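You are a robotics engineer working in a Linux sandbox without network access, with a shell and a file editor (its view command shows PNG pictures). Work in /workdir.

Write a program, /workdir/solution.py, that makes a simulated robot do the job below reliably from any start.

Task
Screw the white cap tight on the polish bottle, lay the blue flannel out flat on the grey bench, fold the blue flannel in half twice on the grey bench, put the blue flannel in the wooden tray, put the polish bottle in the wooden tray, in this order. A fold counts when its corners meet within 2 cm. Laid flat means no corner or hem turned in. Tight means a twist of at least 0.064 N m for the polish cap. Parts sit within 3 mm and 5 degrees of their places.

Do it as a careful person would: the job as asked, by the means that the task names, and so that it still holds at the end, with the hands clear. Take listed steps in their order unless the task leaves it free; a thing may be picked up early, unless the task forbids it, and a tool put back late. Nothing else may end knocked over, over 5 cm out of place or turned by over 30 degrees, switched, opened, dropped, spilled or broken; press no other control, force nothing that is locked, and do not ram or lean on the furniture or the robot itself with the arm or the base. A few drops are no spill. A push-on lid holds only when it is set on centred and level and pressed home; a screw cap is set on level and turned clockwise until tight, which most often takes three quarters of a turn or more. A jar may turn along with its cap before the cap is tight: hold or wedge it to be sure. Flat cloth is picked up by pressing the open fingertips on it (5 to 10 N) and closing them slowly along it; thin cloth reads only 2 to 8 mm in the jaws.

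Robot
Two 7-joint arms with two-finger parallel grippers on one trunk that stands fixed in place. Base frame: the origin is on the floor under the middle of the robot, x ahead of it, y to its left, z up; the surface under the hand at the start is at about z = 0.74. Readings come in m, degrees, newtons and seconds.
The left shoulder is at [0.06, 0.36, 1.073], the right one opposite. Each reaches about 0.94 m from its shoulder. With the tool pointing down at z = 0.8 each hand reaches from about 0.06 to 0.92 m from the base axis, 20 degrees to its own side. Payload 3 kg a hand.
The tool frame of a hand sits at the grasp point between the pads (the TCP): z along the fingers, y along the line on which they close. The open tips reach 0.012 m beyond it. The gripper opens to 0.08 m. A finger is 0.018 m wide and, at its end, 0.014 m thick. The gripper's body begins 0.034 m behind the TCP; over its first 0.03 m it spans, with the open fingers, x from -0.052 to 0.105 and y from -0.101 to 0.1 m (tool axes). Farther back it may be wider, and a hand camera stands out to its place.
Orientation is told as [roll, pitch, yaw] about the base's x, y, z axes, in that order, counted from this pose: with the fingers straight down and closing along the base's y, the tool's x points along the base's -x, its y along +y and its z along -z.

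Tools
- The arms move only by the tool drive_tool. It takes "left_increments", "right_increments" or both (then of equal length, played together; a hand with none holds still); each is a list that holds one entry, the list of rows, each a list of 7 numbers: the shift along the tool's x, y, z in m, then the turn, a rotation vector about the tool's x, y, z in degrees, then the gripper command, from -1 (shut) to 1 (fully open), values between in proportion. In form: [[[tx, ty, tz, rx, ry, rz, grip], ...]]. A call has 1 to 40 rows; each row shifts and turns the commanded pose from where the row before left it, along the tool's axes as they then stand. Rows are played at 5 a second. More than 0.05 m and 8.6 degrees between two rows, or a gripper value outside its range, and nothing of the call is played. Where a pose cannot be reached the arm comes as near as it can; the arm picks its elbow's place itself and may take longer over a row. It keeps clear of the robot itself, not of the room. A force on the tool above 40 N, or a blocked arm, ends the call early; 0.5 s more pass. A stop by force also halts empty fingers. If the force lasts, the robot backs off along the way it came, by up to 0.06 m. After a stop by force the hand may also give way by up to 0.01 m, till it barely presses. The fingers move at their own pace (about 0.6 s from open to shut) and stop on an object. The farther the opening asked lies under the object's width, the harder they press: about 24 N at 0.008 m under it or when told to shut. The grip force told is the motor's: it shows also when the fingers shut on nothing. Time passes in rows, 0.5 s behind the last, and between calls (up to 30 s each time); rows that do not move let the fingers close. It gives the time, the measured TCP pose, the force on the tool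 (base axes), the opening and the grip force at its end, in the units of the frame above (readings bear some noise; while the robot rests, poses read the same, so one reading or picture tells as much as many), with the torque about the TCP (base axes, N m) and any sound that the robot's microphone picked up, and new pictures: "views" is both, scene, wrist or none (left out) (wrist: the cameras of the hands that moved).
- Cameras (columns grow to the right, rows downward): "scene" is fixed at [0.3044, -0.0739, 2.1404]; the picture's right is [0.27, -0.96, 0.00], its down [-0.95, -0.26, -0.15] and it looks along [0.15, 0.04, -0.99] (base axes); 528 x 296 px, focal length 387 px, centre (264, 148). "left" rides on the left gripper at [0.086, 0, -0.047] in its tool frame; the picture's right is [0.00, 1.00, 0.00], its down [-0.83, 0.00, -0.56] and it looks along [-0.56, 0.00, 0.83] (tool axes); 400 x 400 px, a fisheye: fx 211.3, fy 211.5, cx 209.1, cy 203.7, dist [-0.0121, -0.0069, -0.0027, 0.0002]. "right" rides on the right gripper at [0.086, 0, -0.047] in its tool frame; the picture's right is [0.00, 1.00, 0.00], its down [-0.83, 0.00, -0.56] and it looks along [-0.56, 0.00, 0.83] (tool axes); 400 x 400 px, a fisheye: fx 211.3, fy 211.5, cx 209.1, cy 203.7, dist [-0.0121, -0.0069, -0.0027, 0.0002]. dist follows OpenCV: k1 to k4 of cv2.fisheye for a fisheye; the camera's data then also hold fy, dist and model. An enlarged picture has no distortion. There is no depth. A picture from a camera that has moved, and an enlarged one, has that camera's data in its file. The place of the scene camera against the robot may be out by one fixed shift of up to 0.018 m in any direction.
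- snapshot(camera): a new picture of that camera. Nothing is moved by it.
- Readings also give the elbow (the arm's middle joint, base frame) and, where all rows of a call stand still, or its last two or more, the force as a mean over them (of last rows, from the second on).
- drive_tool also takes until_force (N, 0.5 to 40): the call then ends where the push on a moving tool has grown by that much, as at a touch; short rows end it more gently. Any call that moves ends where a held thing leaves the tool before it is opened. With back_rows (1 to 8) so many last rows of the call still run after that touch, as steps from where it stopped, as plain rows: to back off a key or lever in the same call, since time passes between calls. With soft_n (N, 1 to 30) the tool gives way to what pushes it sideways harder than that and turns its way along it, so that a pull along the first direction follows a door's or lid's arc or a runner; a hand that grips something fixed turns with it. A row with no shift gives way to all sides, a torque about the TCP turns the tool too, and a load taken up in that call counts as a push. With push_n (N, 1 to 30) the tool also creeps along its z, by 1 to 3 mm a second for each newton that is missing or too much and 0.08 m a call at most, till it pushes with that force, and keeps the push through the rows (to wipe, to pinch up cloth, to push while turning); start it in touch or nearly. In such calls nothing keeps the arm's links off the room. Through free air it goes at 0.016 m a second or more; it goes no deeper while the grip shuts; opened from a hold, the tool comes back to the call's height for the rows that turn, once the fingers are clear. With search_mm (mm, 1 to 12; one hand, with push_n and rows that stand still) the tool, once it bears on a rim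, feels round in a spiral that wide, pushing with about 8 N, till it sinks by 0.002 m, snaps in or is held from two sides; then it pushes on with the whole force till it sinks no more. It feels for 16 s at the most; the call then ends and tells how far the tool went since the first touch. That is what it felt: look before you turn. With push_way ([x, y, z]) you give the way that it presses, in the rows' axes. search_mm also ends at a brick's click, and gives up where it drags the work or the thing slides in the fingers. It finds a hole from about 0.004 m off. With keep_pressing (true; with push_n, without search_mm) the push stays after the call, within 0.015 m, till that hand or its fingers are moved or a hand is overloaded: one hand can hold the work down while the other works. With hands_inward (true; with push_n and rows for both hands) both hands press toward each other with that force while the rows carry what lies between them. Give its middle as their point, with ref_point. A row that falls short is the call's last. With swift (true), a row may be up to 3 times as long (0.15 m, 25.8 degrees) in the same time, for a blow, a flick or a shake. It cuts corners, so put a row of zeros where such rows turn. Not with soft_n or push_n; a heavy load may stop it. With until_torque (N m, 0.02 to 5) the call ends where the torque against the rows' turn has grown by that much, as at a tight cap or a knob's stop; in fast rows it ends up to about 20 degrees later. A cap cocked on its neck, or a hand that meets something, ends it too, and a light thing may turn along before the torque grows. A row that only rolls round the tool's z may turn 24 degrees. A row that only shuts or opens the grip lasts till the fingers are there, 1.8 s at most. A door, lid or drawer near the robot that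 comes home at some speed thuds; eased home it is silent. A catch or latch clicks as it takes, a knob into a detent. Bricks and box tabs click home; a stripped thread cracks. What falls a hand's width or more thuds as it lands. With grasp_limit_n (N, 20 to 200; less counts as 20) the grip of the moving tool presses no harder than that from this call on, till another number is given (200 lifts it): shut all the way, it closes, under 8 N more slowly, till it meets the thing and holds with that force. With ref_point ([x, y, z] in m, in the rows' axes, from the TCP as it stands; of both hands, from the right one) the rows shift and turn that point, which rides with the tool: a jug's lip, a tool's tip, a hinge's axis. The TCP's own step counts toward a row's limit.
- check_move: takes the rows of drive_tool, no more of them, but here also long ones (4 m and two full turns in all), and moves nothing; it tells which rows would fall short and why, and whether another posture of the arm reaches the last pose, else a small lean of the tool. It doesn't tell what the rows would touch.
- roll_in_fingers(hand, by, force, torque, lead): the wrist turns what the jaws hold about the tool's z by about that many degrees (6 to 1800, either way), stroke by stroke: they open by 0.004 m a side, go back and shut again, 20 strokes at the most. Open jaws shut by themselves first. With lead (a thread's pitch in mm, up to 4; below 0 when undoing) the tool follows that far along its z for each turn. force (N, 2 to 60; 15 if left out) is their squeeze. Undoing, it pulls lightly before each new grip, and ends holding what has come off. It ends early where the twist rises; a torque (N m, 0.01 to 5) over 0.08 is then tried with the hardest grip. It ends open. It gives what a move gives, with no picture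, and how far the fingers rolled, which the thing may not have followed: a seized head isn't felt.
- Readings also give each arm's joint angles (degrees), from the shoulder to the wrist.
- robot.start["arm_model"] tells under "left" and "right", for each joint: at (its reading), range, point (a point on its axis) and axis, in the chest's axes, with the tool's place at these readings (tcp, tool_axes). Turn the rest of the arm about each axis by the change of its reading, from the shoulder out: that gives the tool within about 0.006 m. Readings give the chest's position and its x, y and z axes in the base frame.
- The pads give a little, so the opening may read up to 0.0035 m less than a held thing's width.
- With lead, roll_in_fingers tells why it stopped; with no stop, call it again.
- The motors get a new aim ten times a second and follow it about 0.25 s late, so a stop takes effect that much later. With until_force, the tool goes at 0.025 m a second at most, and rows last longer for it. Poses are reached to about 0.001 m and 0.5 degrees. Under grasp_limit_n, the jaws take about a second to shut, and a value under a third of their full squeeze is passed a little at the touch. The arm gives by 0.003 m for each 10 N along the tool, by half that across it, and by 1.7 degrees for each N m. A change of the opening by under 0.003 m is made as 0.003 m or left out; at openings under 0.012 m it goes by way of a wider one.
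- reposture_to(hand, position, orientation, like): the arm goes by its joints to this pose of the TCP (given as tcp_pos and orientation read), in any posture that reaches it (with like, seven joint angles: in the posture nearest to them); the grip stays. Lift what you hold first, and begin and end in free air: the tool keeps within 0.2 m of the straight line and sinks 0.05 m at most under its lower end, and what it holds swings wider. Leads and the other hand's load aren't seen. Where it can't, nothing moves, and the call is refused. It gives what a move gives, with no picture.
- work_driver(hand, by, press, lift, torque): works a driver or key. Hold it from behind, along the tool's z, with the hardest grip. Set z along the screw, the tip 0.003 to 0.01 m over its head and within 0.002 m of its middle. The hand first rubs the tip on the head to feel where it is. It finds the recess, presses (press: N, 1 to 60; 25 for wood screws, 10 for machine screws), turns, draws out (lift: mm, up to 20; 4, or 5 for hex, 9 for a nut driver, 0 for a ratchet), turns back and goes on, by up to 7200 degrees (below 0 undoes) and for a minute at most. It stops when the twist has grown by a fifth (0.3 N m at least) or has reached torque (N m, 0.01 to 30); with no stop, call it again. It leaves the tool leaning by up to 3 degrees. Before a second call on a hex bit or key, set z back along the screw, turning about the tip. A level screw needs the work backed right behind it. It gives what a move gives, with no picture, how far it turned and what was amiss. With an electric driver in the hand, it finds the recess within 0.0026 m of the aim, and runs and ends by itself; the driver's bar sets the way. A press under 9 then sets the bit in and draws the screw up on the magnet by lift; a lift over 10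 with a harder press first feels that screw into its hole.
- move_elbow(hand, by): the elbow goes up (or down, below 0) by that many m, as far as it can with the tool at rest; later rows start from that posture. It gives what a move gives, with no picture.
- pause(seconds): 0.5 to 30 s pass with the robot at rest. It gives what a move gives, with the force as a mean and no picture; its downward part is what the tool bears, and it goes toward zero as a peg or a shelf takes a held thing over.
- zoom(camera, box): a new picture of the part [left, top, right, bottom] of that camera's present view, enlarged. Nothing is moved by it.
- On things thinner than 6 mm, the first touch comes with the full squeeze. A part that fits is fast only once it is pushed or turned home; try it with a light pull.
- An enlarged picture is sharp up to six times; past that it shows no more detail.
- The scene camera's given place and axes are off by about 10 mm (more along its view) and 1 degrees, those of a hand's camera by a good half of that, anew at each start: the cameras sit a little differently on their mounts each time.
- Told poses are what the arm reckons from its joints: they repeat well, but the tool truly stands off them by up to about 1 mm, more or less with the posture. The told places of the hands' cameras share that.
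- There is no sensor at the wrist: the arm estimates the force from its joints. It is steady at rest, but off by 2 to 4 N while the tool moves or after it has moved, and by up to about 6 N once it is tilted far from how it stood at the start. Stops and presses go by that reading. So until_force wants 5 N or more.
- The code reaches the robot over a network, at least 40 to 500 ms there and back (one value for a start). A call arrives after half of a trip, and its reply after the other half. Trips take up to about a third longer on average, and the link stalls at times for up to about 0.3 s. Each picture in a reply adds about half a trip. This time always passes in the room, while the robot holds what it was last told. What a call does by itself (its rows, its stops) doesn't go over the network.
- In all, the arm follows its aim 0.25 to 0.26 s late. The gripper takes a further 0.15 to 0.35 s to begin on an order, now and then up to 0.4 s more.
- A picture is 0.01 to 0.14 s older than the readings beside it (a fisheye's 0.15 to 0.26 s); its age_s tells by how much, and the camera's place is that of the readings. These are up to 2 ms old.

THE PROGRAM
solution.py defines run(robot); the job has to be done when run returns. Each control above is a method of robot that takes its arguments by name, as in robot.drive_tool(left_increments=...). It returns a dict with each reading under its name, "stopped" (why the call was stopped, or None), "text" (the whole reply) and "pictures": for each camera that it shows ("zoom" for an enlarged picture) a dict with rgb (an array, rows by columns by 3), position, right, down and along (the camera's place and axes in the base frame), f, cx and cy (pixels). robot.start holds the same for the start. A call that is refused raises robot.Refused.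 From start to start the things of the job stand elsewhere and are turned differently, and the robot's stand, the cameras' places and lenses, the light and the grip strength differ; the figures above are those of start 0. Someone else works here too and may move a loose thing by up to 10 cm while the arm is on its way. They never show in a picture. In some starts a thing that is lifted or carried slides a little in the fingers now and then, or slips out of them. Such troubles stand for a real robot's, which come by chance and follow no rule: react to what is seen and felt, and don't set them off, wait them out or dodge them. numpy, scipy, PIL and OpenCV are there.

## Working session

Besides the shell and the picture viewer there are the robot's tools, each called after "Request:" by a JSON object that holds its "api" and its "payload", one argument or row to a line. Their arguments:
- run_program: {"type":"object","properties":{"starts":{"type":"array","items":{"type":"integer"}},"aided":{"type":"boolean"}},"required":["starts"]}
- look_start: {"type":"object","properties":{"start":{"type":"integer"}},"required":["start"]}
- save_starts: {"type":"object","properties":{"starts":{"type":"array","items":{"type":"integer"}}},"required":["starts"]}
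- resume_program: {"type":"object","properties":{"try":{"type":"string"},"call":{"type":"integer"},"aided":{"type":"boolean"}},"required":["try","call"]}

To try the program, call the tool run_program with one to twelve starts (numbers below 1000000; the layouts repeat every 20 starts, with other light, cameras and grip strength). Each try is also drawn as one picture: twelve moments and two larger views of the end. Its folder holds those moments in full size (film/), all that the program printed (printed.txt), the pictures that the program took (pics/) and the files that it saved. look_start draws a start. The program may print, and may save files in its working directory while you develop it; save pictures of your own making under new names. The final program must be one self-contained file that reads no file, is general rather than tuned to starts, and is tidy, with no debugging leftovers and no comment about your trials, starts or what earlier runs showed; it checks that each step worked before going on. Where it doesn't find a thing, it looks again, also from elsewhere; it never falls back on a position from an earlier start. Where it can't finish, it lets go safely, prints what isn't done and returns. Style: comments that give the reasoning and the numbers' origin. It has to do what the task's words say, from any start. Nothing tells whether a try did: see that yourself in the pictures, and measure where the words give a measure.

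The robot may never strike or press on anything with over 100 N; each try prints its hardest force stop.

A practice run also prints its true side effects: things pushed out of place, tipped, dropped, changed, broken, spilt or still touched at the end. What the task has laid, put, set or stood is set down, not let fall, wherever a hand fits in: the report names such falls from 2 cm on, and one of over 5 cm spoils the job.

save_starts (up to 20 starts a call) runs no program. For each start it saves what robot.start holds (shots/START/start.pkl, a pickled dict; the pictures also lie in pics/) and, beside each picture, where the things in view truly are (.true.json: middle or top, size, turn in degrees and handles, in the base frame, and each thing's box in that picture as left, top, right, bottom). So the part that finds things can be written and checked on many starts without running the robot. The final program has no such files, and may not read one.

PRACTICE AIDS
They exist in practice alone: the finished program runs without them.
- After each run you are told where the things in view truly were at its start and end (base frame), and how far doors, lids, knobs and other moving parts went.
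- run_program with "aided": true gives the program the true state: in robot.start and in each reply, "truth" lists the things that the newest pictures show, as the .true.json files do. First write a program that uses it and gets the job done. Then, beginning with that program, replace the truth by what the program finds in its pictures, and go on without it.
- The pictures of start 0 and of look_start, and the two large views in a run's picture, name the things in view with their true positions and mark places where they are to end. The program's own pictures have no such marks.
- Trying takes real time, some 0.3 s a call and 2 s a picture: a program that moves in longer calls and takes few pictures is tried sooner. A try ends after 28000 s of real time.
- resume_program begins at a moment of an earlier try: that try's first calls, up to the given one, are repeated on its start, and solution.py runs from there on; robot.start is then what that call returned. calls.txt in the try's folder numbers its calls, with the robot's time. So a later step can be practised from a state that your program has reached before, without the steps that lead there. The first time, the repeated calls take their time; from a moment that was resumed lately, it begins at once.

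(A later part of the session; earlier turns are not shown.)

```bash
cd /workdir; ls; ls dev src; wc -l src/*.py dev/*.py; cat src/a_motion.py
```

```text
dev
pics
runs
shots
solution.py
src
start0
dev:
acc.py
ba.py
box.py
cal.py
cor.py
exp.py
exp029.py
exp030.py
exp034.py
exp_fold_conv.py
exp_mid1.py
flat9.py
fs.py
hook.py
keeps.py
lay.py
lib0.py
lib1.py
lib2.py
looks.pkl
looks.py
looks_all.py
m.png
m2.png
mk.sh
mock.py
mont.py
names.py
ov.py
ov0.png
ov1.png
pair.py
pm.py
site0.py
src.py
src_031
src_033
src_034
st.py
t1.py
t10.py
t11.py
t12.py
t2.py
t3.py
t4.py
t5.py
t6.py
t7.py
t8.py
t9.py
var.py
vis.py

src:
a_motion.py
b_vision.py
c_cloth.py
   191 src/a_motion.py
   367 src/b_vision.py
   548 src/c_cloth.py
     8 dev/acc.py
    43 dev/ba.py
    23 dev/box.py
    38 dev/cal.py
    58 dev/cor.py
    10 dev/exp.py
   101 dev/exp029.py
    39 dev/exp030.py
    18 dev/exp034.py
    29 dev/exp_fold_conv.py
    43 dev/exp_mid1.py
    24 dev/flat9.py
     9 dev/fs.py
    31 dev/hook.py
    17 dev/keeps.py
    13 dev/lay.py
    59 dev/lib0.py
    62 dev/lib1.py
    94 dev/lib2.py
    11 dev/looks.py
    11 dev/looks_all.py
    84 dev/mock.py
    14 dev/mont.py
    17 dev/names.py
    16 dev/ov.py
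    34 dev/pair.py
    16 dev/pm.py
    14 dev/site0.py
     9 dev/src.py
    14 dev/st.py
     9 dev/t1.py
    10 dev/t10.py
    21 dev/t11.py
    17 dev/t12.py
    11 dev/t2.py
     9 dev/t3.py
    10 dev/t4.py
    14 dev/t5.py
    29 dev/t6.py
     9 dev/t7.py
     5 dev/t8.py
    14 dev/t9.py
     2 dev/var.py
    19 dev/vis.py
  2244 total
import cv2
import numpy as np
from scipy.ndimage import gaussian_filter1d
from scipy.optimize import least_squares
from scipy.spatial.transform import Rotation

LEFT, RIGHT = HANDS = ("left", "right")
SIDE = {LEFT: 1, RIGHT: -1}
OTHER = {LEFT: RIGHT, RIGHT: LEFT}
SHOULDER = {h: np.array([0.06, 0.36 * SIDE[h], 1.073]) for h in HANDS}
BENCH = 0.74            # height of the bench top
TIPS = 0.012            # the fingertips reach this far beyond the TCP
CLEAR = 0.88            # TCP height at which the tips pass over all loose things


class Failed(Exception):
    """A step could not be done; the text says which."""


# ---------------------------------------------------------------- geometry

def unit(v):
    return np.asarray(v, float) / np.linalg.norm(v)


def bearing(v):
    return float(np.degrees(np.arctan2(v[1], v[0])))


def heading(angle):
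    return np.array([np.cos(np.radians(angle)), np.sin(np.radians(angle))])


def leftward(v):
    return np.array([-v[1], v[0]])


def wrap(angle):
    return (angle + 180) % 360 - 180


def pose(xy, z, yaw, lean=(0, 0)):
    """A hand's pose: TCP, yaw (not wrapped, so it tells the way the wrist is wound) and
    lean (level direction in which the fingers point, times their angle from straight down)."""
    return np.array([xy[0], xy[1], z, yaw, lean[0], lean[1]], float)


def moved(q, by=(0, 0), up=0.0, z=None, yaw=None, lean=None):
    return pose(q[:2] + by, q[2] + up if z is None else z,
                q[3] if yaw is None else yaw, q[4:] if lean is None else lean)


def tool_axes(q):
    turn = (Rotation.from_rotvec([q[5], -q[4], 0], degrees=True)
            * Rotation.from_euler("z", q[3], degrees=True))
    return turn.as_matrix() @ np.diag([-1.0, 1.0, -1.0])


def outward(hand, xy):
    return unit(np.asarray(xy)[:2] - SHOULDER[hand][:2])


def yaw_fits(hand, xy, yaw, margin=12):
    """The last joint turns from -209 to 119 degrees, counted from the arm's direction."""
    return -209 + margin <= SIDE[hand] * (yaw - bearing(outward(hand, xy))) <= 119 - margin


def stretch(hand, q):
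    """From the shoulder to the wrist's middle, which by the arm model lies 0.21 m behind
    the TCP and 0.088 m beside the tool's axis."""
    axis = tool_axes(q)[:, 2]
    arm = q[:3] - 0.21 * axis - SHOULDER[hand]
    along = arm @ axis
    return np.hypot(along, np.linalg.norm(arm - along * axis) - 0.088)


def in_reach(hand, q, spare=0.008):
    """The elbow's range lets the wrist be 0.213 to 0.719 m from the shoulder."""
    return 0.213 + 2 * spare <= stretch(hand, q) <= 0.719 - spare


def reaching(hand, q, most=45, way=None):
    """The pose, leaned just so far that the arm reaches it; None if `most` degrees won't do."""
    if way is None:
        way = outward(hand, q) * (1 if stretch(hand, q) > 0.4 else -1)
    for angle in range(most + 1):
        leaned = moved(q, lean=q[4:] + angle * way)
        if in_reach(hand, leaned):
            return leaned
    return None


def kept_over(q, height):
    """The pose, raised so far that the gripper's body and camera stay above this height."""
    corners = np.array([[x, y, z] for x, side, z in ((-0.052, 0.03, -0.034), (-0.032, 0.1, -0.034),
                                                     (0.032, 0.1, -0.034), (0.11, 0.02, -0.04))
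                        for y in (-side, side)])
    return moved(q, z=max(q[2], height - (corners @ tool_axes(q)[2]).min()))


def fitting_yaw(hand, xy, yaw, near):
    """The yaw, give or take whole turns, that the wrist can take and that is nearest to `near`."""
    fits = [y for y in wrap(yaw) + np.array([-360, 0, 360]) if yaw_fits(hand, xy, y)]
    return min(fits, key=lambda y: abs(y - near), default=None)


# ---------------------------------------------------------------- motion

class Arms:
    """Drives the hands through way points: a pose, (pose, opening) or (None, opening).
    A pose that is too far or too near for the arm is leaned into its reach."""

    def __init__(self, robot):
        self.robot = robot
        self.pose, self.width = {}, {}
        self.note(robot.start)
        self.opening = {h: 0.0 if robot.start[h + "_grasp_force"] > 3 else min(0.08, self.width[h])
                        for h in HANDS}

    def note(self, reply):
        self.reply = reply
        for hand in HANDS:
            if hand + "_tcp_pos" not in reply:
                continue
            tcp = np.array(reply[hand + "_tcp_pos"])
            turn = Rotation.from_euler("xyz", reply[hand + "_orientation"], degrees=True)
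            fingers = turn.apply([0, 0, -1.0])
            level = max(np.hypot(*fingers[:2]), 1e-9)
            lean = fingers[:2] / level * np.degrees(np.arctan2(level, -fingers[2]))
            upright = Rotation.from_rotvec([lean[1], -lean[0], 0], degrees=True).inv() * turn
            wound = bearing(outward(hand, tcp)) + SIDE[hand] * reply[hand + "_joint angles"][6]
            yaw = wound + wrap(upright.as_rotvec(degrees=True)[2] - wound)
            self.pose[hand] = pose(tcp, tcp[2], yaw, lean)
            self.width[hand] = reply[hand + "_width"]
        return reply

    def rows(self, paths, step, turn):
        here = {h: self.pose[h] for h in paths}
        opening = dict(self.opening)
        rows = {h: [] for h in paths}
        for k in range(max(map(len, paths.values()))):
            way = {}
            for hand, path in paths.items():
                point = path[min(k, len(path) - 1)]
                goal, width = point if isinstance(point, tuple) else (point, None)
                leaned = None if goal is None else reaching(hand, goal)
                way[hand] = np.zeros(6) if goal is None else (goal if leaned is None else leaned) - here[hand]
                opening[hand] = opening[hand] if width is None else width
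            count = int(np.ceil(max(1, *(max(np.linalg.norm(w[:3]) / step, np.linalg.norm(w[3:]) / turn)
                                         for w in way.values()))))
            for hand in paths:
                for _ in range(count):
                    axes = tool_axes(here[hand])
                    here[hand] = here[hand] + way[hand] / count
                    spin = Rotation.from_matrix(axes.T @ tool_axes(here[hand])).as_rotvec(degrees=True)
                    shift = axes.T @ way[hand][:3] / count
                    rows[hand].append([float(v) for v in (*shift, *spin, opening[hand] / 0.04 - 1)])
        return rows

    def can(self, paths):
        """Whether the arms reach the whole way without meeting each other or the trunk."""
        rows = self.rows(paths, 0.1, 20)
        reply = self.robot.check_move(**{h + "_increments": [r[:40]] for h, r in rows.items()})
        return "short" not in reply["text"]

    def go(self, paths, step=0.045, turn=7.5, look=False, **options):
        """True if the way was gone to its end."""
        rows = self.rows(paths, step, turn)
        if look:
            # a still row lets the arm settle, as the picture is older than the readings
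            rows = {h: r + [[0.0] * 6 + r[-1][6:]] for h, r in rows.items()}
        count = len(next(iter(rows.values())))
        for first in range(0, count, 40):
            part = {h + "_increments": [r[first:first + 40]] for h, r in rows.items()}
            if look and first + 40 >= count:
                part["views"] = "wrist"
            reply = self.note(self.robot.drive_tool(**part, **options))
            for hand in paths:
                self.opening[hand] = (rows[hand][first:first + 40][-1][6] + 1) * 0.04
            if reply["stopped"] or "out of reach" in reply["text"]:
                return False
        return True

    def must(self, paths, **options):
        if not self.go(paths, **options):
            raise Blocked(self.reply["stopped"] or "a pose was out of reach")


class Blocked(Failed):
    """A move ended early."""
```

```bash
cd /workdir; cat src/b_vision.py
```

```text
# ---------------------------------------------------------------- cameras

def project(picture, points):
    ray = np.asarray(points, float) - picture["position"]
    x, y, z = ray @ picture["right"], ray @ picture["down"], ray @ picture["along"]
    if picture.get("model") == "fisheye":
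        radius = np.hypot(x, y) + 1e-12
        angle = np.arctan2(radius, z)
        scale = angle * np.polyval([*picture["dist"][::-1], 1], angle ** 2) / radius
    else:
        scale = 1 / np.maximum(z, 1e-6)
    return np.stack([picture["cx"] + picture["f"] * x * scale,
                     picture["cy"] + picture.get("fy", picture["f"]) * y * scale], -1)


def remounted(picture, error):
    """The picture with its camera shifted and turned by the mount's error, given in tool axes."""
    axes, change = picture["tool"], error - picture.get("error", 0)
    turn = Rotation.from_rotvec(axes @ change[3:]).as_matrix()
    return dict(picture, error=error, position=picture["position"] + axes @ change[:3],
                **{name: turn @ picture[name] for name in ("right", "down", "along")})


def find_pads(pictures, tcp):
    """The last picture, a point on each open pad, and the pixels at which these show.

    The pads are the only thing that is dark in pictures from different places. The point is where
    a pad's end meets its innermost bulge, at (0.0065, +-0.0368, 0.011) in the tool frame."""
    axes = pictures[-1]["tool"]
    grey = np.max([p["rgb"].mean(2) / np.median(p["rgb"][100:300, 100:300]) for p in pictures], 0)
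    grey = cv2.GaussianBlur(grey, (0, 0), 0.7)
    seen = []
    for side in (-1, 1):
        corner = project(pictures[-1], tcp + axes @ [0, side * 0.043, 0.003]).astype(int) - 45
        patch = cv2.resize(grey[corner[1]:corner[1] + 90, corner[0]:corner[0] + 90], None,
                           fx=4, fy=4, interpolation=cv2.INTER_CUBIC)
        dark = patch < 0.52 * np.percentile(patch, 4) + 0.48 * np.median(patch)
        dark = cv2.morphologyEx(dark.astype("u1"), cv2.MORPH_OPEN, disc(25))
        _, labels, stats, middles = cv2.connectedComponentsWithStats(dark)
        weight = stats[1:, cv2.CC_STAT_AREA] / (1 + ((middles[1:] - 180) ** 2).sum(1) / 100 ** 2)
        if len(weight) == 0:
            return None
        rows, columns = np.nonzero(labels == 1 + np.argmax(weight))
        if not 8000 < len(rows) < 30000:        # a pad covers about 28 x 42 px, here 4 times enlarged
            return None
        end = np.percentile(rows, 2)
        bulge = np.percentile(columns[rows < end + 104], 50 - 48 * side)
        seen.append(corner + (np.array([bulge, end]) + 0.5) / 4 - 0.5)
    marks = tcp + np.array([[0.0065, -0.0368, 0.011], [0.0065, 0.0368, 0.011]]) @ axes.T
    return pictures[-1], marks, np.array(seen)


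def fit_mount(pads, views=()):
    """The mount's error that best explains where the pads show and, in `views`, the same points
    on the bench as (picture, places). Returns it with the points' true places and the misfit."""
    spread = np.repeat([0.005, 0.009], 3)       # of the mounts: half the scene camera's, in m and radians
    known = [(pads[0], pads[1], pads[2])] if pads else []
    shown = [(picture, project(picture, on_bench(places))) for picture, places in views]

    def misfit(x):
        off = [(project(remounted(p, x[:6]), marks) - seen) / 0.7 for p, marks, seen in known]
        off += [(project(remounted(p, x[:6]), on_bench(x[6:])) - seen) / 0.4 for p, seen in shown]
        return np.concatenate([x[:6] / spread] + [part.ravel() for part in off])

    fit = least_squares(misfit, np.append(np.zeros(6), views[0][1] if views else []), x_scale=0.005)
    return fit.x[:6], fit.x[6:].reshape(-1, 2), fit.cost


def on_bench(places, z=BENCH + 0.002):
    places = np.reshape(places, (-1, 2))
    return np.c_[places, np.full(len(places), z)]


def disc(size):
    return cv2.getStructuringElement(cv2.MORPH_ELLIPSE, (size, size))


class Plan:
    """A picture redrawn as seen from straight above, true to scale at one height."""

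    def __init__(self, pictures, middle, half, z=BENCH + 0.002, grain=0.001):
        self.grain, self.z = grain, z
        self.origin = np.asarray(middle, float)[:2] - half
        size = np.round(2 * np.broadcast_to(half, 2) / grain).astype(int)
        self.xy = self.place(np.stack(np.meshgrid(np.arange(size[0]), np.arange(size[1])), -1))
        points = np.dstack([self.xy, np.full(self.xy.shape[:2], z)])
        self.rgb = np.zeros((size[1], size[0], 3), "f4")
        self.seen = np.zeros((size[1], size[0]), bool)
        for picture in pictures:
            pixel = project(picture, points).astype("f4")
            height, width = picture["rgb"].shape[:2]
            inside = (pixel > 1).all(-1) & (pixel < [width - 2, height - 2]).all(-1)
            inside &= open_view(picture, points)
            rgb = cv2.remap(picture["rgb"], pixel[..., 0], pixel[..., 1], cv2.INTER_CUBIC)
            self.rgb[inside] = rgb[inside]
            self.seen |= inside

    def place(self, pixel):
        return self.origin + (np.asarray(pixel) + 0.5) * self.grain

    def tint(self, white):
        """Logarithms of red and of blue over green, less those of the grey bench."""
        return tints(cv2.GaussianBlur(self.rgb, (0, 0), 0.8)) - white

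    def outlines(self, mask):
        """The outlines of a mask's blobs in the base frame, the largest first."""
        found = cv2.findContours(mask.astype("u1"), cv2.RETR_EXTERNAL, cv2.CHAIN_APPROX_NONE)[0]
        return [self.place(c[:, 0]) for c in sorted(found, key=cv2.contourArea, reverse=True)]


def open_view(picture, points):
    """Which points lie within the lens's circle and short of the fingers, 14 degrees below its axis."""
    ray = points - picture["position"]
    along = ray @ picture["along"]
    return (along > 0.59 * np.linalg.norm(ray, axis=-1)) & (ray @ picture["down"] < 0.25 * along)


def tints(rgb):
    level = np.log(np.asarray(rgb, "f4") + 8)
    return level[..., [0, 2]] - level[..., [1]]


def area(outline):
    return cv2.contourArea(np.asarray(outline, "f4"))


# ---------------------------------------------------------------- the flannel in pictures

def blue_mask(plan, white):
    """The flannel is 0.75 bluer than red, so its edge lies at half that; the sheen on its
    ridges brings it down to 0.2. Teal things are no bluer than they are green."""
    tint = plan.tint(white)
    blueness = (tint[..., 1] - tint[..., 0]) * (plan.seen & (tint[..., 1] > 0.04))
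    sheen = cv2.erode((blueness > 0.18).astype("u1"), disc(5))
    return cv2.morphologyEx((blueness > 0.38) | sheen, cv2.MORPH_CLOSE, disc(3))


def flannel_outline(plan, white):
    """The outline of the largest blue patch, a point each millimetre, counter-clockwise."""
    found = plan.outlines(blue_mask(plan, white))
    if not found or area(found[0]) < 0.02 ** 2:
        return None
    line = gaussian_filter1d(found[0], 1.0, axis=0, mode="wrap")
    if cv2.contourArea(line.astype("f4"), True) < 0:
        line = line[::-1]
    line = np.vstack([line, line[:1]])
    length = np.append(0, np.cumsum(np.linalg.norm(np.diff(line, axis=0), axis=1)))
    steps = np.arange(0, length[-1], 0.001)
    return np.stack([np.interp(steps, length, line[:, k]) for k in (0, 1)], 1)


BLUNT = 3.0      # the flaw from which a bend no longer passes for a corner


class Corner:
    """A corner of an outline: tip, way (unit bisector, inward), angle, index on the outline,
    and flaw: about 1 or less for a cut corner lying flat, more for the rounded bend of a fold."""

    def __init__(self, outline, index):
        hems, bend = [], 0
        for side in (-1, 1):
            hem = outline[(index + side * np.arange(4, 25)) % len(outline)]
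            middle = hem.mean(0)
            along, across = np.linalg.svd(hem - middle)[2]
            hems.append((middle, along * np.sign(along @ (middle - outline[index]))))
            bend = max(bend, np.abs((hem - middle) @ across).max())
        (a, along_a), (b, along_b) = hems
        self.tip = a + along_a * np.linalg.lstsq(np.c_[along_a, -along_b], b - a, rcond=None)[0][0]
        self.way = unit(along_a + along_b)
        self.angle = np.degrees(np.arccos(np.clip(along_a @ along_b, -1, 1)))
        self.index = index
        blunt = np.linalg.norm(outline - self.tip, axis=1).min()
        self.flaw = abs(self.angle - 90) / 25 + bend / 0.001 + max(0, blunt - 0.002) / 0.002


def inner_angles(outline, arm):
    """The angle at each point of an outline, between the points `arm` millimetres to either side."""
    back, ahead = np.roll(outline, arm, 0) - outline, np.roll(outline, -arm, 0) - outline
    cross = ahead[:, 0] * back[:, 1] - ahead[:, 1] * back[:, 0]
    return np.degrees(np.arctan2(cross, (back * ahead).sum(1))) % 360


def corners_of(outline, arm=12, widest=135):
    """Where the outline bends outward by more than 45 degrees within `arm` millimetres."""
    angle = inner_angles(outline, arm)
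    sharpest = np.min([np.roll(angle, k) for k in range(-arm, arm + 1)], 0)
    return [Corner(outline, i) for i in np.nonzero((angle < widest) & (angle == sharpest))[0]]


def holds_on(outline, point):
    """The places to pinch: corners, blunt bends, under which a corner is often tucked, and
    the place nearest to a point."""
    found = [c for c in corners_of(outline) if c.flaw < BLUNT]
    nearest = np.linalg.norm(outline - point, axis=1).argmin()
    for bend in corners_of(outline, 40) + [Corner(outline, nearest)]:
        tip = outline[bend.index]
        if all(np.linalg.norm(c.tip - tip) > 0.035 for c in found):
            bend.tip, bend.flaw = tip, BLUNT
            bend.way = leftward(unit(outline[(bend.index + 25) % len(outline)] - outline[bend.index - 25]))
            found.append(bend)
    return found


class Sheet:
    """Straight lines through the four sides of an outline. Their `corners` come in the order
    near left, near right, far right, far left; `gaps` tells how far the cloth stays off each,
    `points` its angle there, and `dent` how far it strays from the lines elsewhere."""

    def __init__(self, outline):
        box = cv2.boxPoints(cv2.minAreaRect(outline.astype("f4"))).astype(float)
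        box = box[np.argsort([(bearing(p - box.mean(0)) - 90) % 360 for p in box])]
        sides = np.roll(box, -1, 0) - box
        depths = np.array([(outline - a) @ leftward(unit(side)) for a, side in zip(box, sides)])
        normals, offsets = [], []
        for k, (a, side) in enumerate(zip(box, sides)):
            hem = outline[(depths.argmin(0) == k) & (np.abs((outline - a) @ side / (side @ side) - 0.5) < 0.38)]
            line = [*unit(side), *a]
            if len(hem) > 20:
                line = cv2.fitLine((1000 * hem).astype("f4"), cv2.DIST_HUBER, 0, 0.01, 0.01).ravel() / [1, 1, 1000, 1000]
            normals.append(leftward(line[:2]))
            offsets.append(normals[-1] @ line[2:])
        normals, offsets = np.array(normals), np.array(offsets)
        self.place(np.array([np.linalg.lstsq(normals[[k - 1, k]], offsets[[k - 1, k]], rcond=None)[0]
                             for k in range(4)]))
        to_corners = np.linalg.norm(outline[:, None] - self.corners, axis=-1)
        self.gaps = to_corners.min(0)
        self.points = np.array([inner_angles(outline, 7)[near].min() for near in (to_corners < self.gaps + 0.002).T])
        self.dent = np.abs(outline @ normals.T - offsets).min(1)[to_corners.min(1) > 0.05].max(initial=0)
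        self.outline = outline

    def place(self, corners):
        self.corners, self.middle = corners, corners.mean(0)
        lengthwise = (corners[2] + corners[3] - corners[0] - corners[1]) / 2
        self.ahead, self.length = unit(lengthwise), np.linalg.norm(lengthwise)
        self.left = leftward(self.ahead)
        self.width = (corners[0] + corners[3] - corners[1] - corners[2]) @ self.left / 2


def edge_along(outline, point, way):
    """Where the outline is met on going from `point` along `way`, over a fingertip's width."""
    ahead, aside = ((outline - point) @ np.c_[way, leftward(way)]).T
    met = ahead[(np.abs(aside) < 0.008) & (ahead > 0)]
    if len(met) == 0:
        raise Failed("an edge of the flannel is not to be seen")
    return point + way * np.median(met[met < met.min() + 0.015])


# ---------------------------------------------------------------- the hard things in pictures

TRAY = np.array([0.32, 0.235])      # outside; its rim is 0.025 high and 0.005 thick
RIM, FLOOR = BENCH + 0.025, BENCH + 0.005
CAP_RADIUS, CAP_HEIGHT = 0.0125, 0.017
NECK = BENCH + 0.1055               # the white insert in the bottle's mouth, 0.0165 across
CAPPED = BENCH + 0.108              # the top of the cap once it is screwed down
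BOTTLE_RADIUS = 0.021


def grey_mask(plan, white):
    """The bare bench: no tint, and neither much darker nor much lighter than most of it."""
    level = cv2.GaussianBlur(plan.rgb.mean(2), (0, 0), 0.8)
    plain = plan.seen & (np.abs(plan.tint(white)).max(2) < 0.07)
    usual = np.percentile(level[plain], 60) if plain.any() else 1
    return plain & (level > 0.55 * usual) & (level < 1.35 * usual)


def front_edge(picture, white):
    """The x of the bench's front edge, where the largest grey patch ends toward the robot."""
    plan = Plan([picture], (0.42, picture["position"][1]), (0.27, 0.2), z=BENCH, grain=0.002)
    grey = cv2.morphologyEx(grey_mask(plan, white).astype("u1"), cv2.MORPH_OPEN, disc(9))
    _, labels, stats, _ = cv2.connectedComponentsWithStats(grey)
    bench = labels == 1 + np.argmax(stats[1:, cv2.CC_STAT_AREA])
    return plan.origin[0] + plan.grain * np.median(bench.argmax(1)[bench.any(1)])


class Tray:
    """`along` points down its length, away from the robot, and `across` to its left."""

    def __init__(self, middle, yaw):
        self.middle, self.along, self.across = np.array(middle), heading(yaw), heading(yaw + 90)
        self.right = self.at(0, -TRAY[1] / 2)[1] - TRAY[0] / 2 * abs(self.along[1])

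    def at(self, along, across):
        return self.middle + along * self.along + across * self.across

    def local(self, points):
        return (np.asarray(points) - self.middle) @ np.c_[self.along, self.across]

    def outside(self, points):
        return (np.abs(self.local(points)) - TRAY / 2).max(-1)


def find_tray(picture, white):
    """Fits the tray's outline to a dark brown patch: red 0.37 over green, where the light
    wood of the next bench has 0.17. The flannel may lie in it."""
    plan = Plan([picture], (0.7, picture["position"][1]), (0.38, 0.5), z=RIM, grain=0.002)
    tint = plan.tint(white)
    brown = plan.seen & (tint[..., 0] > 0.24) & (tint[..., 1] < -0.1)
    inner = cv2.erode(plan.seen.astype("u1"), disc(7))
    for outline in plan.outlines(cv2.morphologyEx(brown.astype("u1"), cv2.MORPH_CLOSE, disc(3)))[:3]:
        column, row = ((outline - plan.origin) / plan.grain).astype(int).T
        edge = outline[inner[row, column] > 0]
        middle, _, yaw = cv2.minAreaRect(outline.astype("f4"))
        if len(edge) < 150:
            continue
        fit = least_squares(lambda p: Tray(p[:2], p[2]).outside(edge) + 0.001, [*middle, (yaw + 45) % 90 - 45],
                            loss="cauchy", f_scale=0.004, x_scale=[0.01, 0.01, 3])
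        tray = Tray(fit.x[:2], fit.x[2])
        on_rim = tray.local(edge[np.abs(fit.fun) < 0.008])
        if len(on_rim) > 0.5 * len(edge) and np.all(np.ptp(on_rim, axis=0) > (0.1, 0.21)):
            return tray
    return None


def white_discs(picture, white, middle, half, z, radius):
    """Middles of white discs of this radius at this height, the clearest first. A third of
    the rim may be faint, since a cap's white wall adjoins its top on the camera's side."""
    plan = Plan([picture], middle, half, z, 0.0005 if half < 0.08 else 0.001)
    level = cv2.GaussianBlur(np.log(np.maximum(plan.rgb[..., 2], 0) + 8), (0, 0), 0.7)
    ways = heading(np.arange(0, 360, 15)).T

    def ring(image, size):
        return np.array([cv2.warpAffine(image, np.c_[np.eye(2), -way * size / plan.grain], image.shape[::-1])
                         for way in ways])

    score = np.sort(ring(level, radius - 0.003) - ring(level, radius + 0.003), 0)[8]
    plain = (plan.seen & (np.abs(plan.tint(white)).max(2) < 0.12)).astype("f4")
    score *= (ring(plain, radius / 2).mean(0) > 0.8) & (ring(plan.seen.astype("f4"), radius + 0.004).min(0) > 0.9)
    steps = ring(level, radius - 0.001) - ring(level, radius + 0.001)
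    near = int(0.007 / plan.grain)
    peaks = np.argwhere((score > 0.1) & (score == cv2.dilate(score, disc(3 * near | 1))))
    found = []
    for row, column in sorted(peaks, key=lambda p: -score[tuple(p)]):
        part = np.s_[row - near:row + near + 1, column - near:column + near + 1]
        free = ways @ unit(plan.xy[row, column] - picture["position"][:2]) > -0.3
        fit = np.tanh(steps[free][(np.s_[:], *part)] / 0.3).mean(0)
        weight = np.maximum(fit - 0.85 * fit.max(), 1e-6)
        found.append(np.average(plan.xy[part].reshape(-1, 2), 0, weight.ravel()))
    return found


def colours_at(picture, white, points):
    pixel = project(picture, points).astype("f4")[None]
    return tints(cv2.remap(picture["rgb"], pixel[..., 0], pixel[..., 1], cv2.INTER_LINEAR)[0]) - white


def circle(xy, radius, z):
    return np.array([[*(xy[:2] + radius * heading(a)), z] for a in range(0, 360, 15)])


def find_bottle(picture, white, middle, half, capped):
    """The bottle is a white top over an amber shoulder, 1.0 redder than blue; the tray has 0.6."""
    z, radius = (CAPPED, CAP_RADIUS) if capped else (NECK, 0.0082)
    for xy in white_discs(picture, white, middle, half, z, radius):
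        tint = colours_at(picture, white, circle(xy, 0.017, BENCH + 0.075))
        if np.mean((tint[:, 0] - tint[:, 1] > 0.72) & (tint[:, 1] < -0.25)) > 0.5:
            return xy
    return None


def find_caps(picture, white, middle, half):
    """White discs with plain bench round them."""
    for xy in white_discs(picture, white, middle, half, BENCH + CAP_HEIGHT, CAP_RADIUS):
        plain = [np.mean(np.abs(colours_at(picture, white, circle(xy, radius, z))).max(1) < 0.12)
                 for radius, z in ((0.017, BENCH + CAP_HEIGHT), (0.03, BENCH))]
        if plain[0] > 0.8 and plain[1] > 0.5:
            yield xy
```

```bash
cd /workdir; sed -n 1,300p src/c_cloth.py
```

```text
# ---------------------------------------------------------------- looking

PARK = {LEFT: (0.38, 0.33), RIGHT: (0.40, -0.55)}
SURVEY = 1.115          # TCP height from which a hand's camera takes in the whole flannel
HOVER = 0.86            # TCP height for a last look at a corner; the heap is up to 0.08 high


class Eyes:
    def __init__(self, arms):
        self.arms = arms
        self.error = {h: np.zeros(6) for h in HANDS}
        self.pads, self.white = dict.fromkeys(HANDS), {}

    def corrected(self, hand, picture):
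        return remounted(dict(picture, tool=tool_axes(self.arms.pose[hand])), self.error[hand])

    def picture(self, hand):
        """The picture that came with the last move, or a new one."""
        reply = self.arms.reply
        if hand not in reply.get("pictures", {}):
            reply = self.arms.robot.snapshot(camera=hand)
        return self.corrected(hand, reply["pictures"][hand])

    def enlarged(self, hand, picture, middle, radius, z=BENCH):
        ring = [[*(np.asarray(middle)[:2] + radius * heading(a)), z] for a in range(0, 360, 30)]
        pixels = project(picture, ring)
        size = int(np.clip(np.ptp(pixels, axis=0).max(), 66, 300))
        left, top = np.clip((pixels.min(0) + pixels.max(0) - size) / 2, 0, 400 - size).astype(int).tolist()
        reply = self.arms.robot.zoom(camera=hand, box=[left, top, left + size, top + size])
        return self.corrected(hand, reply["pictures"]["zoom"])

    def calibrate(self):
        """Finds each camera's true place and the bench's colour in it. Returns the last pictures."""
        taken = {h: [] for h in HANDS}
        # low enough for the pads to stand against the bench, and turned so that the background changes
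        for x, y, z, yaw in [(0.44, 0.27, 0.97, 0), (0.40, 0.20, 0.95, -10), (0.42, 0.22, 0.95, 25),
                             (0.60, 0.30, 0.96, 35), (0.56, 0.20, 0.97, 5), (0.44, 0.20, 1.10, 0),
                             (0.62, 0.22, 0.95, 20), (0.38, 0.30, 0.95, 45), (0.44, 0.20, 1.10, 0)]:
            self.arms.must({h: [(pose((x, SIDE[h] * y - 0.05), z, -SIDE[h] * yaw), 0.08)] for h in HANDS},
                           look=True)
            for hand in HANDS:
                taken[hand].append(self.picture(hand))
                pads = z > 1 and not self.pads[hand] and find_pads(taken[hand], self.arms.pose[hand][:3])
                if pads:
                    error, _, misfit = fit_mount(pads)
                    if misfit < 11:
                        self.pads[hand], self.error[hand] = pads, error
            if all(self.pads.values()):
                break
        pictures = {h: self.picture(h) for h in HANDS}
        for hand in HANDS:
            plan = Plan([pictures[hand]], (0.65, -0.15), (0.2, 0.35), grain=0.003)
            tint = plan.tint(0)[plan.seen]
            white = np.median(tint, 0)
            for width in (0.25, 0.15, 0.08):
                white = np.median(tint[np.abs(tint - white).max(1) < width], 0)
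            self.white[hand] = white
        return pictures

    def survey(self, hand, middle, radius, yaw=None, aside=0.0):
        """Takes the hand's camera over a place. Returns its picture."""
        arms = self.arms
        yaw = arms.pose[hand][3] if yaw is None else yaw
        while not yaw_fits(hand, middle, yaw, 30):
            yaw -= np.sign(yaw - bearing(outward(hand, middle))) * 10
        # the camera sees 20 degrees behind itself, 0.14 m from this height, and rides 0.086 m behind the TCP
        goal = pose(middle + heading(yaw) * (0.086 - max(0.06, radius - 0.13)) + heading(yaw + 90) * aside, SURVEY, yaw)
        while not in_reach(hand, goal):
            goal = moved(goal, 0.01 * outward(hand, goal) * (-1 if stretch(hand, goal) > 0.4 else 1))
        arms.must({hand: [moved(arms.pose[hand], z=max(CLEAR, arms.pose[hand][2])), goal]}, turn=8.4, look=True)
        return self.picture(hand)


# ---------------------------------------------------------------- the flannel

SHORT, LONG = 0.314, 0.392      # the flannel's sides
INSET = 0.029                   # from a corner's tip to the middle of a pinch: both fingertips lie on the cloth
SPAN = 0.034                    # opening for that pinch
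HELD = 0.0015                   # two plies read 0.002 or more, empty jaws 0.001 or less


class Hold:
    """A pinched corner: `twist` is the hand's yaw less the bearing of the corner's bisector."""

    def __init__(self, twist, span):
        self.twist, self.span = twist, span


class Flannel:
    def __init__(self, arms, eyes, site):
        self.arms, self.eyes, self.site = arms, eyes, site
        self.middle, self.radius = site.flannel, 0.2

    def park(self, hand):
        here = self.arms.pose[hand]
        yaw = here[3] if yaw_fits(hand, PARK[hand], here[3], 25) else 0
        if np.linalg.norm(here[:2] - PARK[hand]) > 0.02:
            self.arms.must({hand: [moved(here, z=max(here[2], CLEAR + 0.05)), pose(PARK[hand], 1.0, yaw)]})

    def look(self, yaw=None, aside=0.0):
        """The flannel's outline, seen by the right hand from above."""
        self.park(LEFT)
        for _ in range(4):
            self.picture = picture = self.eyes.survey(RIGHT, self.middle, self.radius, yaw, aside)
            white = self.eyes.white[RIGHT]
            rough = flannel_outline(Plan([picture], self.middle, 0.4, grain=0.002), white)
            if rough is None:
                raise Failed("the flannel is not to be seen")
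            middle, radius = cv2.minEnclosingCircle(rough.astype("f4"))
            whole = open_view(picture, on_bench(middle + (rough - middle) * 1.06)).all()
            self.middle, self.radius = np.array(middle), radius + 0.02
            if whole:
                break
        sharp = self.eyes.enlarged(RIGHT, picture, self.middle, self.radius)
        self.plan = Plan([picture, sharp], self.middle, self.radius + 0.02)
        outline = flannel_outline(self.plan, white)
        keep('look', self.plan.rgb.astype('u1'), self.plan.origin, outline)  # DEV
        return outline

    def close_look(self, hand, xy, z=BENCH + 0.002):
        """The outline round a place in the hand's present picture."""
        plan = Plan([self.eyes.picture(hand)], xy, 0.1, z)
        outline = flannel_outline(plan, self.eyes.white[hand])
        keep('near', plan.rgb.astype('u1'), plan.origin, outline)  # DEV
        if outline is None:
            raise Failed("the flannel is not where it was")
        return outline

    def corner_near(self, hand, tip, within=0.06):
        near = [c for c in holds_on(self.close_look(hand, tip), tip) if np.linalg.norm(c.tip - tip) < within]
        return min(near, key=lambda c: c.flaw + np.linalg.norm(c.tip - tip) / 0.015, default=None)

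    def press(self, hand, q, lowest=BENCH + TIPS - 0.004):
        """Sets the fingertips down on what lies under pose q."""
        arms = self.arms
        start = max(q[2], lowest + 0.014)
        arms.must({hand: [moved(q, z=start + 0.02), moved(q, z=start)]})
        arms.go({hand: [moved(q, z=lowest)]}, step=0.002, until_force=5)

    def stroke(self, hand, by, opening, push):
        """Opens or shuts the jaws slowly while the tips press on the cloth and the hand moves `by`."""
        here, before = self.arms.pose[hand], self.arms.opening[hand]
        count = max(4, int(abs(opening - before) / 0.004))
        path = [(moved(here, by * k / count), before + (opening - before) * k / count) for k in range(count + 1)]
        return self.arms.go({hand: [None] + path}, push_n=push)

    def pinch(self, hand, tip, way, twist, inset=INSET, span=SPAN):
        """Pinches up the cloth at a corner. The hand moves inward by half the opening as it
        shuts, so that the rest of the cloth stays where it is. True if the jaws hold it."""
        arms = self.arms
        q = pose(tip + inset * way, 0.76, twist + bearing(way))
        q[3] = arms.pose[hand][3] + wrap(q[3] - arms.pose[hand][3])
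        arms.must({hand: [(moved(q, z=0.82), span)]})
        self.press(hand, q)
        self.stroke(hand, way * span / 2, 0.0, 7)
        return arms.go({hand: [moved(arms.pose[hand], up=0.025)]}) and arms.width[hand] > HELD

    def way_over(self, hand, corner, twist):
        yaw = min((bearing(corner.way) + twist + k for k in (-360, 0, 360)),
                  key=lambda y: abs(SIDE[hand] * (y - bearing(outward(hand, corner.tip))) + 45))
        above = pose(corner.tip + INSET * corner.way, HOVER, yaw)
        here = self.arms.pose[hand]
        return [(moved(here, z=max(here[2], HOVER)), SPAN), moved(above, z=max(HOVER, min(here[2], 0.95))), above]

    def take(self, hand, corner, twists):
        """Tries to pinch a corner with each hand yaw in turn, looking closely before each try."""
        for twist in twists:
            path = self.way_over(hand, corner, twist)
            if not self.arms.can({hand: path}):
                continue
            self.arms.must({hand: path}, look=True)
            corner = self.corner_near(hand, corner.tip)
            if corner is None:
                return None
            print('take', hand, twist, _r(corner.tip), _r(corner.way), corner.flaw); cloth()  # DEV
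            if self.pinch(hand, corner.tip, corner.way, twist):
                return Hold(twist, SPAN)
        return None

    def unpinch(self, hand, way, span):
        """Sets a pinch down and undoes it: the opening fingertips spread the cloth out again."""
        arms = self.arms
        # coming down inward turns the dangling tip outward, so that it isn't tucked under
        here = moved(arms.pose[hand], way * 0.02, z=BENCH + TIPS + 0.004)
        arms.must({hand: [here]}, step=0.005)
        arms.go({hand: [moved(here, z=BENCH + TIPS - 0.004)]}, step=0.002, until_force=5)
        self.stroke(hand, -way * (span / 2 + 0.026), span, 5)
        arms.must({hand: [moved(arms.pose[hand], up=0.04)]})

    def check_held(self):
        if min(self.arms.width.values()) < HELD:
            raise Failed("the flannel is not in both hands")

    def let_go(self):
        """Lowers whatever part of the flannel is still held onto the middle of its place, and opens."""
        arms, site = self.arms, self.site
        holding = [h for h in HANDS if arms.opening[h] < 0.002 and arms.width[h] > HELD]
        for hand in HANDS:
            if hand not in holding:
                arms.go({hand: [(moved(arms.pose[hand], up=0.02), 0.04)]})
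                self.park(hand)
        if any(arms.pose[h][2] > 0.8 for h in holding):
            middle = np.mean([arms.pose[h][:2] for h in holding], 0)
            by = np.array([site.front + 0.2, site.left - 0.15]) - middle
            by *= next((k for k in (1, 0.75, 0.5, 0.25) if all(
                reaching(h, moved(arms.pose[h], k * by, z=0.79, lean=(0, 0)), 25) is not None for h in holding)), 0)
            arms.go({h: [moved(arms.pose[h], 0.6 * by), moved(arms.pose[h], by, z=0.79)] for h in holding}, step=0.03)
            self.middle, self.radius = middle + by, 0.3
        if holding:
            arms.go({h: [(None, 0.04)] * 3 + [moved(arms.pose[h], z=CLEAR)] for h in holding})

    def choose_pair(self, outline, tried):
        """Two places with a short hem between them, for the left and the right hand."""
        holds = holds_on(outline, SHOULDER[LEFT][:2])
        if area(outline) > 0.7 * SHORT * LONG:
            sheet = Sheet(outline)
            return [min(holds, key=lambda c: np.linalg.norm(c.tip - sheet.corners[k])) for k in (0, 3)]

        def cost(pair):
            a, b = pair
            chord, askew = np.linalg.norm(a.tip - b.tip), abs(wrap(bearing(b.tip - a.tip) + 90))
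            between = (a.index - b.index) % len(outline) * 0.001
            # one free hem runs straight and is about as long as the short side
            hem = min(behind + 8 * (1 - chord / length) + max(0, 0.26 - length, length - 0.33) / 0.05
                      for length, behind in ((between, 0), (len(outline) * 0.001 - between, 2)))
            failed = sum(np.linalg.norm(c.tip - tip) < 0.02 for c in pair for tip in tried)
            return (a.flaw + b.flaw + askew / 90 + hem + np.linalg.norm(a.tip - SHOULDER[LEFT][:2]) / 0.05
                    + 2 * failed + 100 * (askew > 115) + 1000 * max(0, 0.15 - chord))

        return min(((a, b) for a in holds for b in holds if a.index != b.index), key=cost)

    def bring_near(self, corner):
        """The right hand drags a corner to where the left one reaches it."""
        site = self.site
        hold = self.take(RIGHT, corner, (90, 0))
        if hold:
            here = self.arms.pose[RIGHT]
            goal = np.array([site.front + 0.09, site.left - 0.04])
            goal = here[:2] + unit(goal - here[:2]) * min(np.linalg.norm(goal - here[:2]),
                                                          np.linalg.norm(here[:2] - SHOULDER[LEFT][:2]) - 0.72)
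            self.arms.must({RIGHT: [moved(here, z=0.79), pose(goal, 0.79, here[3])]}, step=0.03)
            self.unpinch(RIGHT, heading(here[3] - hold.twist), hold.span)

    def hang_and_lay(self, a, b):
        arms, site = self.arms, self.site
        holds = {RIGHT: self.take(RIGHT, b, (0, -90))}
        if not holds[RIGHT]:
            return
        here = arms.pose[RIGHT]
        twists = (-90, 0) if holds[RIGHT].twist == 0 else (0, -90)
        aside = unit(unit(b.tip - a.tip) + [0, -1.5])
        for shift in (0, 0.04, 0.04, 0.04):
            here = moved(here, shift * aside)
            arms.must({RIGHT: [moved(here, z=0.80, lean=-30 * aside)]}, step=0.025)
            path = self.way_over(LEFT, a, twists[0])
            if arms.can({LEFT: path + [moved(path[-1], 0.03 * a.way, z=0.76)]}):
                break
        holds[LEFT] = self.take(LEFT, a, twists)
        if not holds[LEFT]:
            self.park(LEFT)
            arms.must({RIGHT: [moved(here, z=0.78)]})
            self.unpinch(RIGHT, heading(here[3] - holds[RIGHT].twist), SPAN)
            return
        # Up and round until the hands stand side by side, leaning apart so that the arms keep clear.
        start = {h: arms.pose[h] for h in HANDS}
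        middle, gap = (start[LEFT] + start[RIGHT])[:2] / 2, (start[LEFT] - start[RIGHT])[:2]
        yaw = {h: -135 * SIDE[h] + holds[h].twist for h in HANDS}
        hang = np.array([max(site.front - 0.02, 0.25), site.left - SHORT / 2])
        paths = {h: [] for h in HANDS}
        for share, z, lean in [(0, 0.82, 15), (0.15, 0.95, 22), (0.55, 1.08, 22), (1, 1.13, 10)]:
            across = heading(bearing(gap) + min(1, 1.6 * share) * wrap(90 - bearing(gap)))
            apart = np.linalg.norm(gap) + share * max(0, 0.23 - np.linalg.norm(gap))
            for h in HANDS:
                paths[h].append(pose(middle + share * (hang - middle) + SIDE[h] * across * apart / 2, z,
                                     start[h][3] + share * (yaw[h] - start[h][3]),
                                     -SIDE[h] * unit(across + [0, 1.5]) * (lean if share or h == LEFT else 28)))
        arms.must(paths, step=0.035)
        arms.go({RIGHT: [moved(arms.pose[RIGHT], (0, arms.pose[LEFT][1] - 0.37 - arms.pose[RIGHT][1]))]},
                step=0.004, until_force=6)
        self.check_held()
        apart = arms.pose[LEFT][1] - arms.pose[RIGHT][1] - 0.004
        depth = LONG if apart < 0.295 else SHORT
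        print('apart', apart, arms.width)  # DEV
        y = {LEFT: site.left - 0.035, RIGHT: site.left - 0.035 - apart}
        end = site.front + 0.02 + depth - 0.035
        while reaching(LEFT, pose((end + 0.015, y[LEFT]), 0.755, 0), 17) is None:
            end -= 0.005
        x = hang[0]
        way = [(x, BENCH + depth - 0.03), (x, BENCH + depth - 0.14), (x + 0.08, BENCH + depth - 0.21),
               (end - 0.04, 0.788), (end, 0.777)]
        # close to the trunk the fingers point back, or the elbows would have to fold too far
        paths = {h: [pose((x, y[h]), z, yaw[h], (-np.clip((0.35 - x) * 220, 0, 22), 0)) for x, z in way]
                 for h in HANDS}
        lean = reaching(LEFT, pose((end + 0.015, y[LEFT]), 0.755, 0), 17)[4:]
        paths[LEFT][-2:] = [moved(q, lean=lean) for q in paths[LEFT][-2:]]
        arms.must(paths, step=0.03)
        for hand in HANDS:
            self.unpinch(hand, heading(-135 * SIDE[hand]), holds[hand].span)
        self.middle, self.radius = np.array([end - depth / 2 + 0.03, (y[LEFT] + y[RIGHT]) / 2]), 0.27
```

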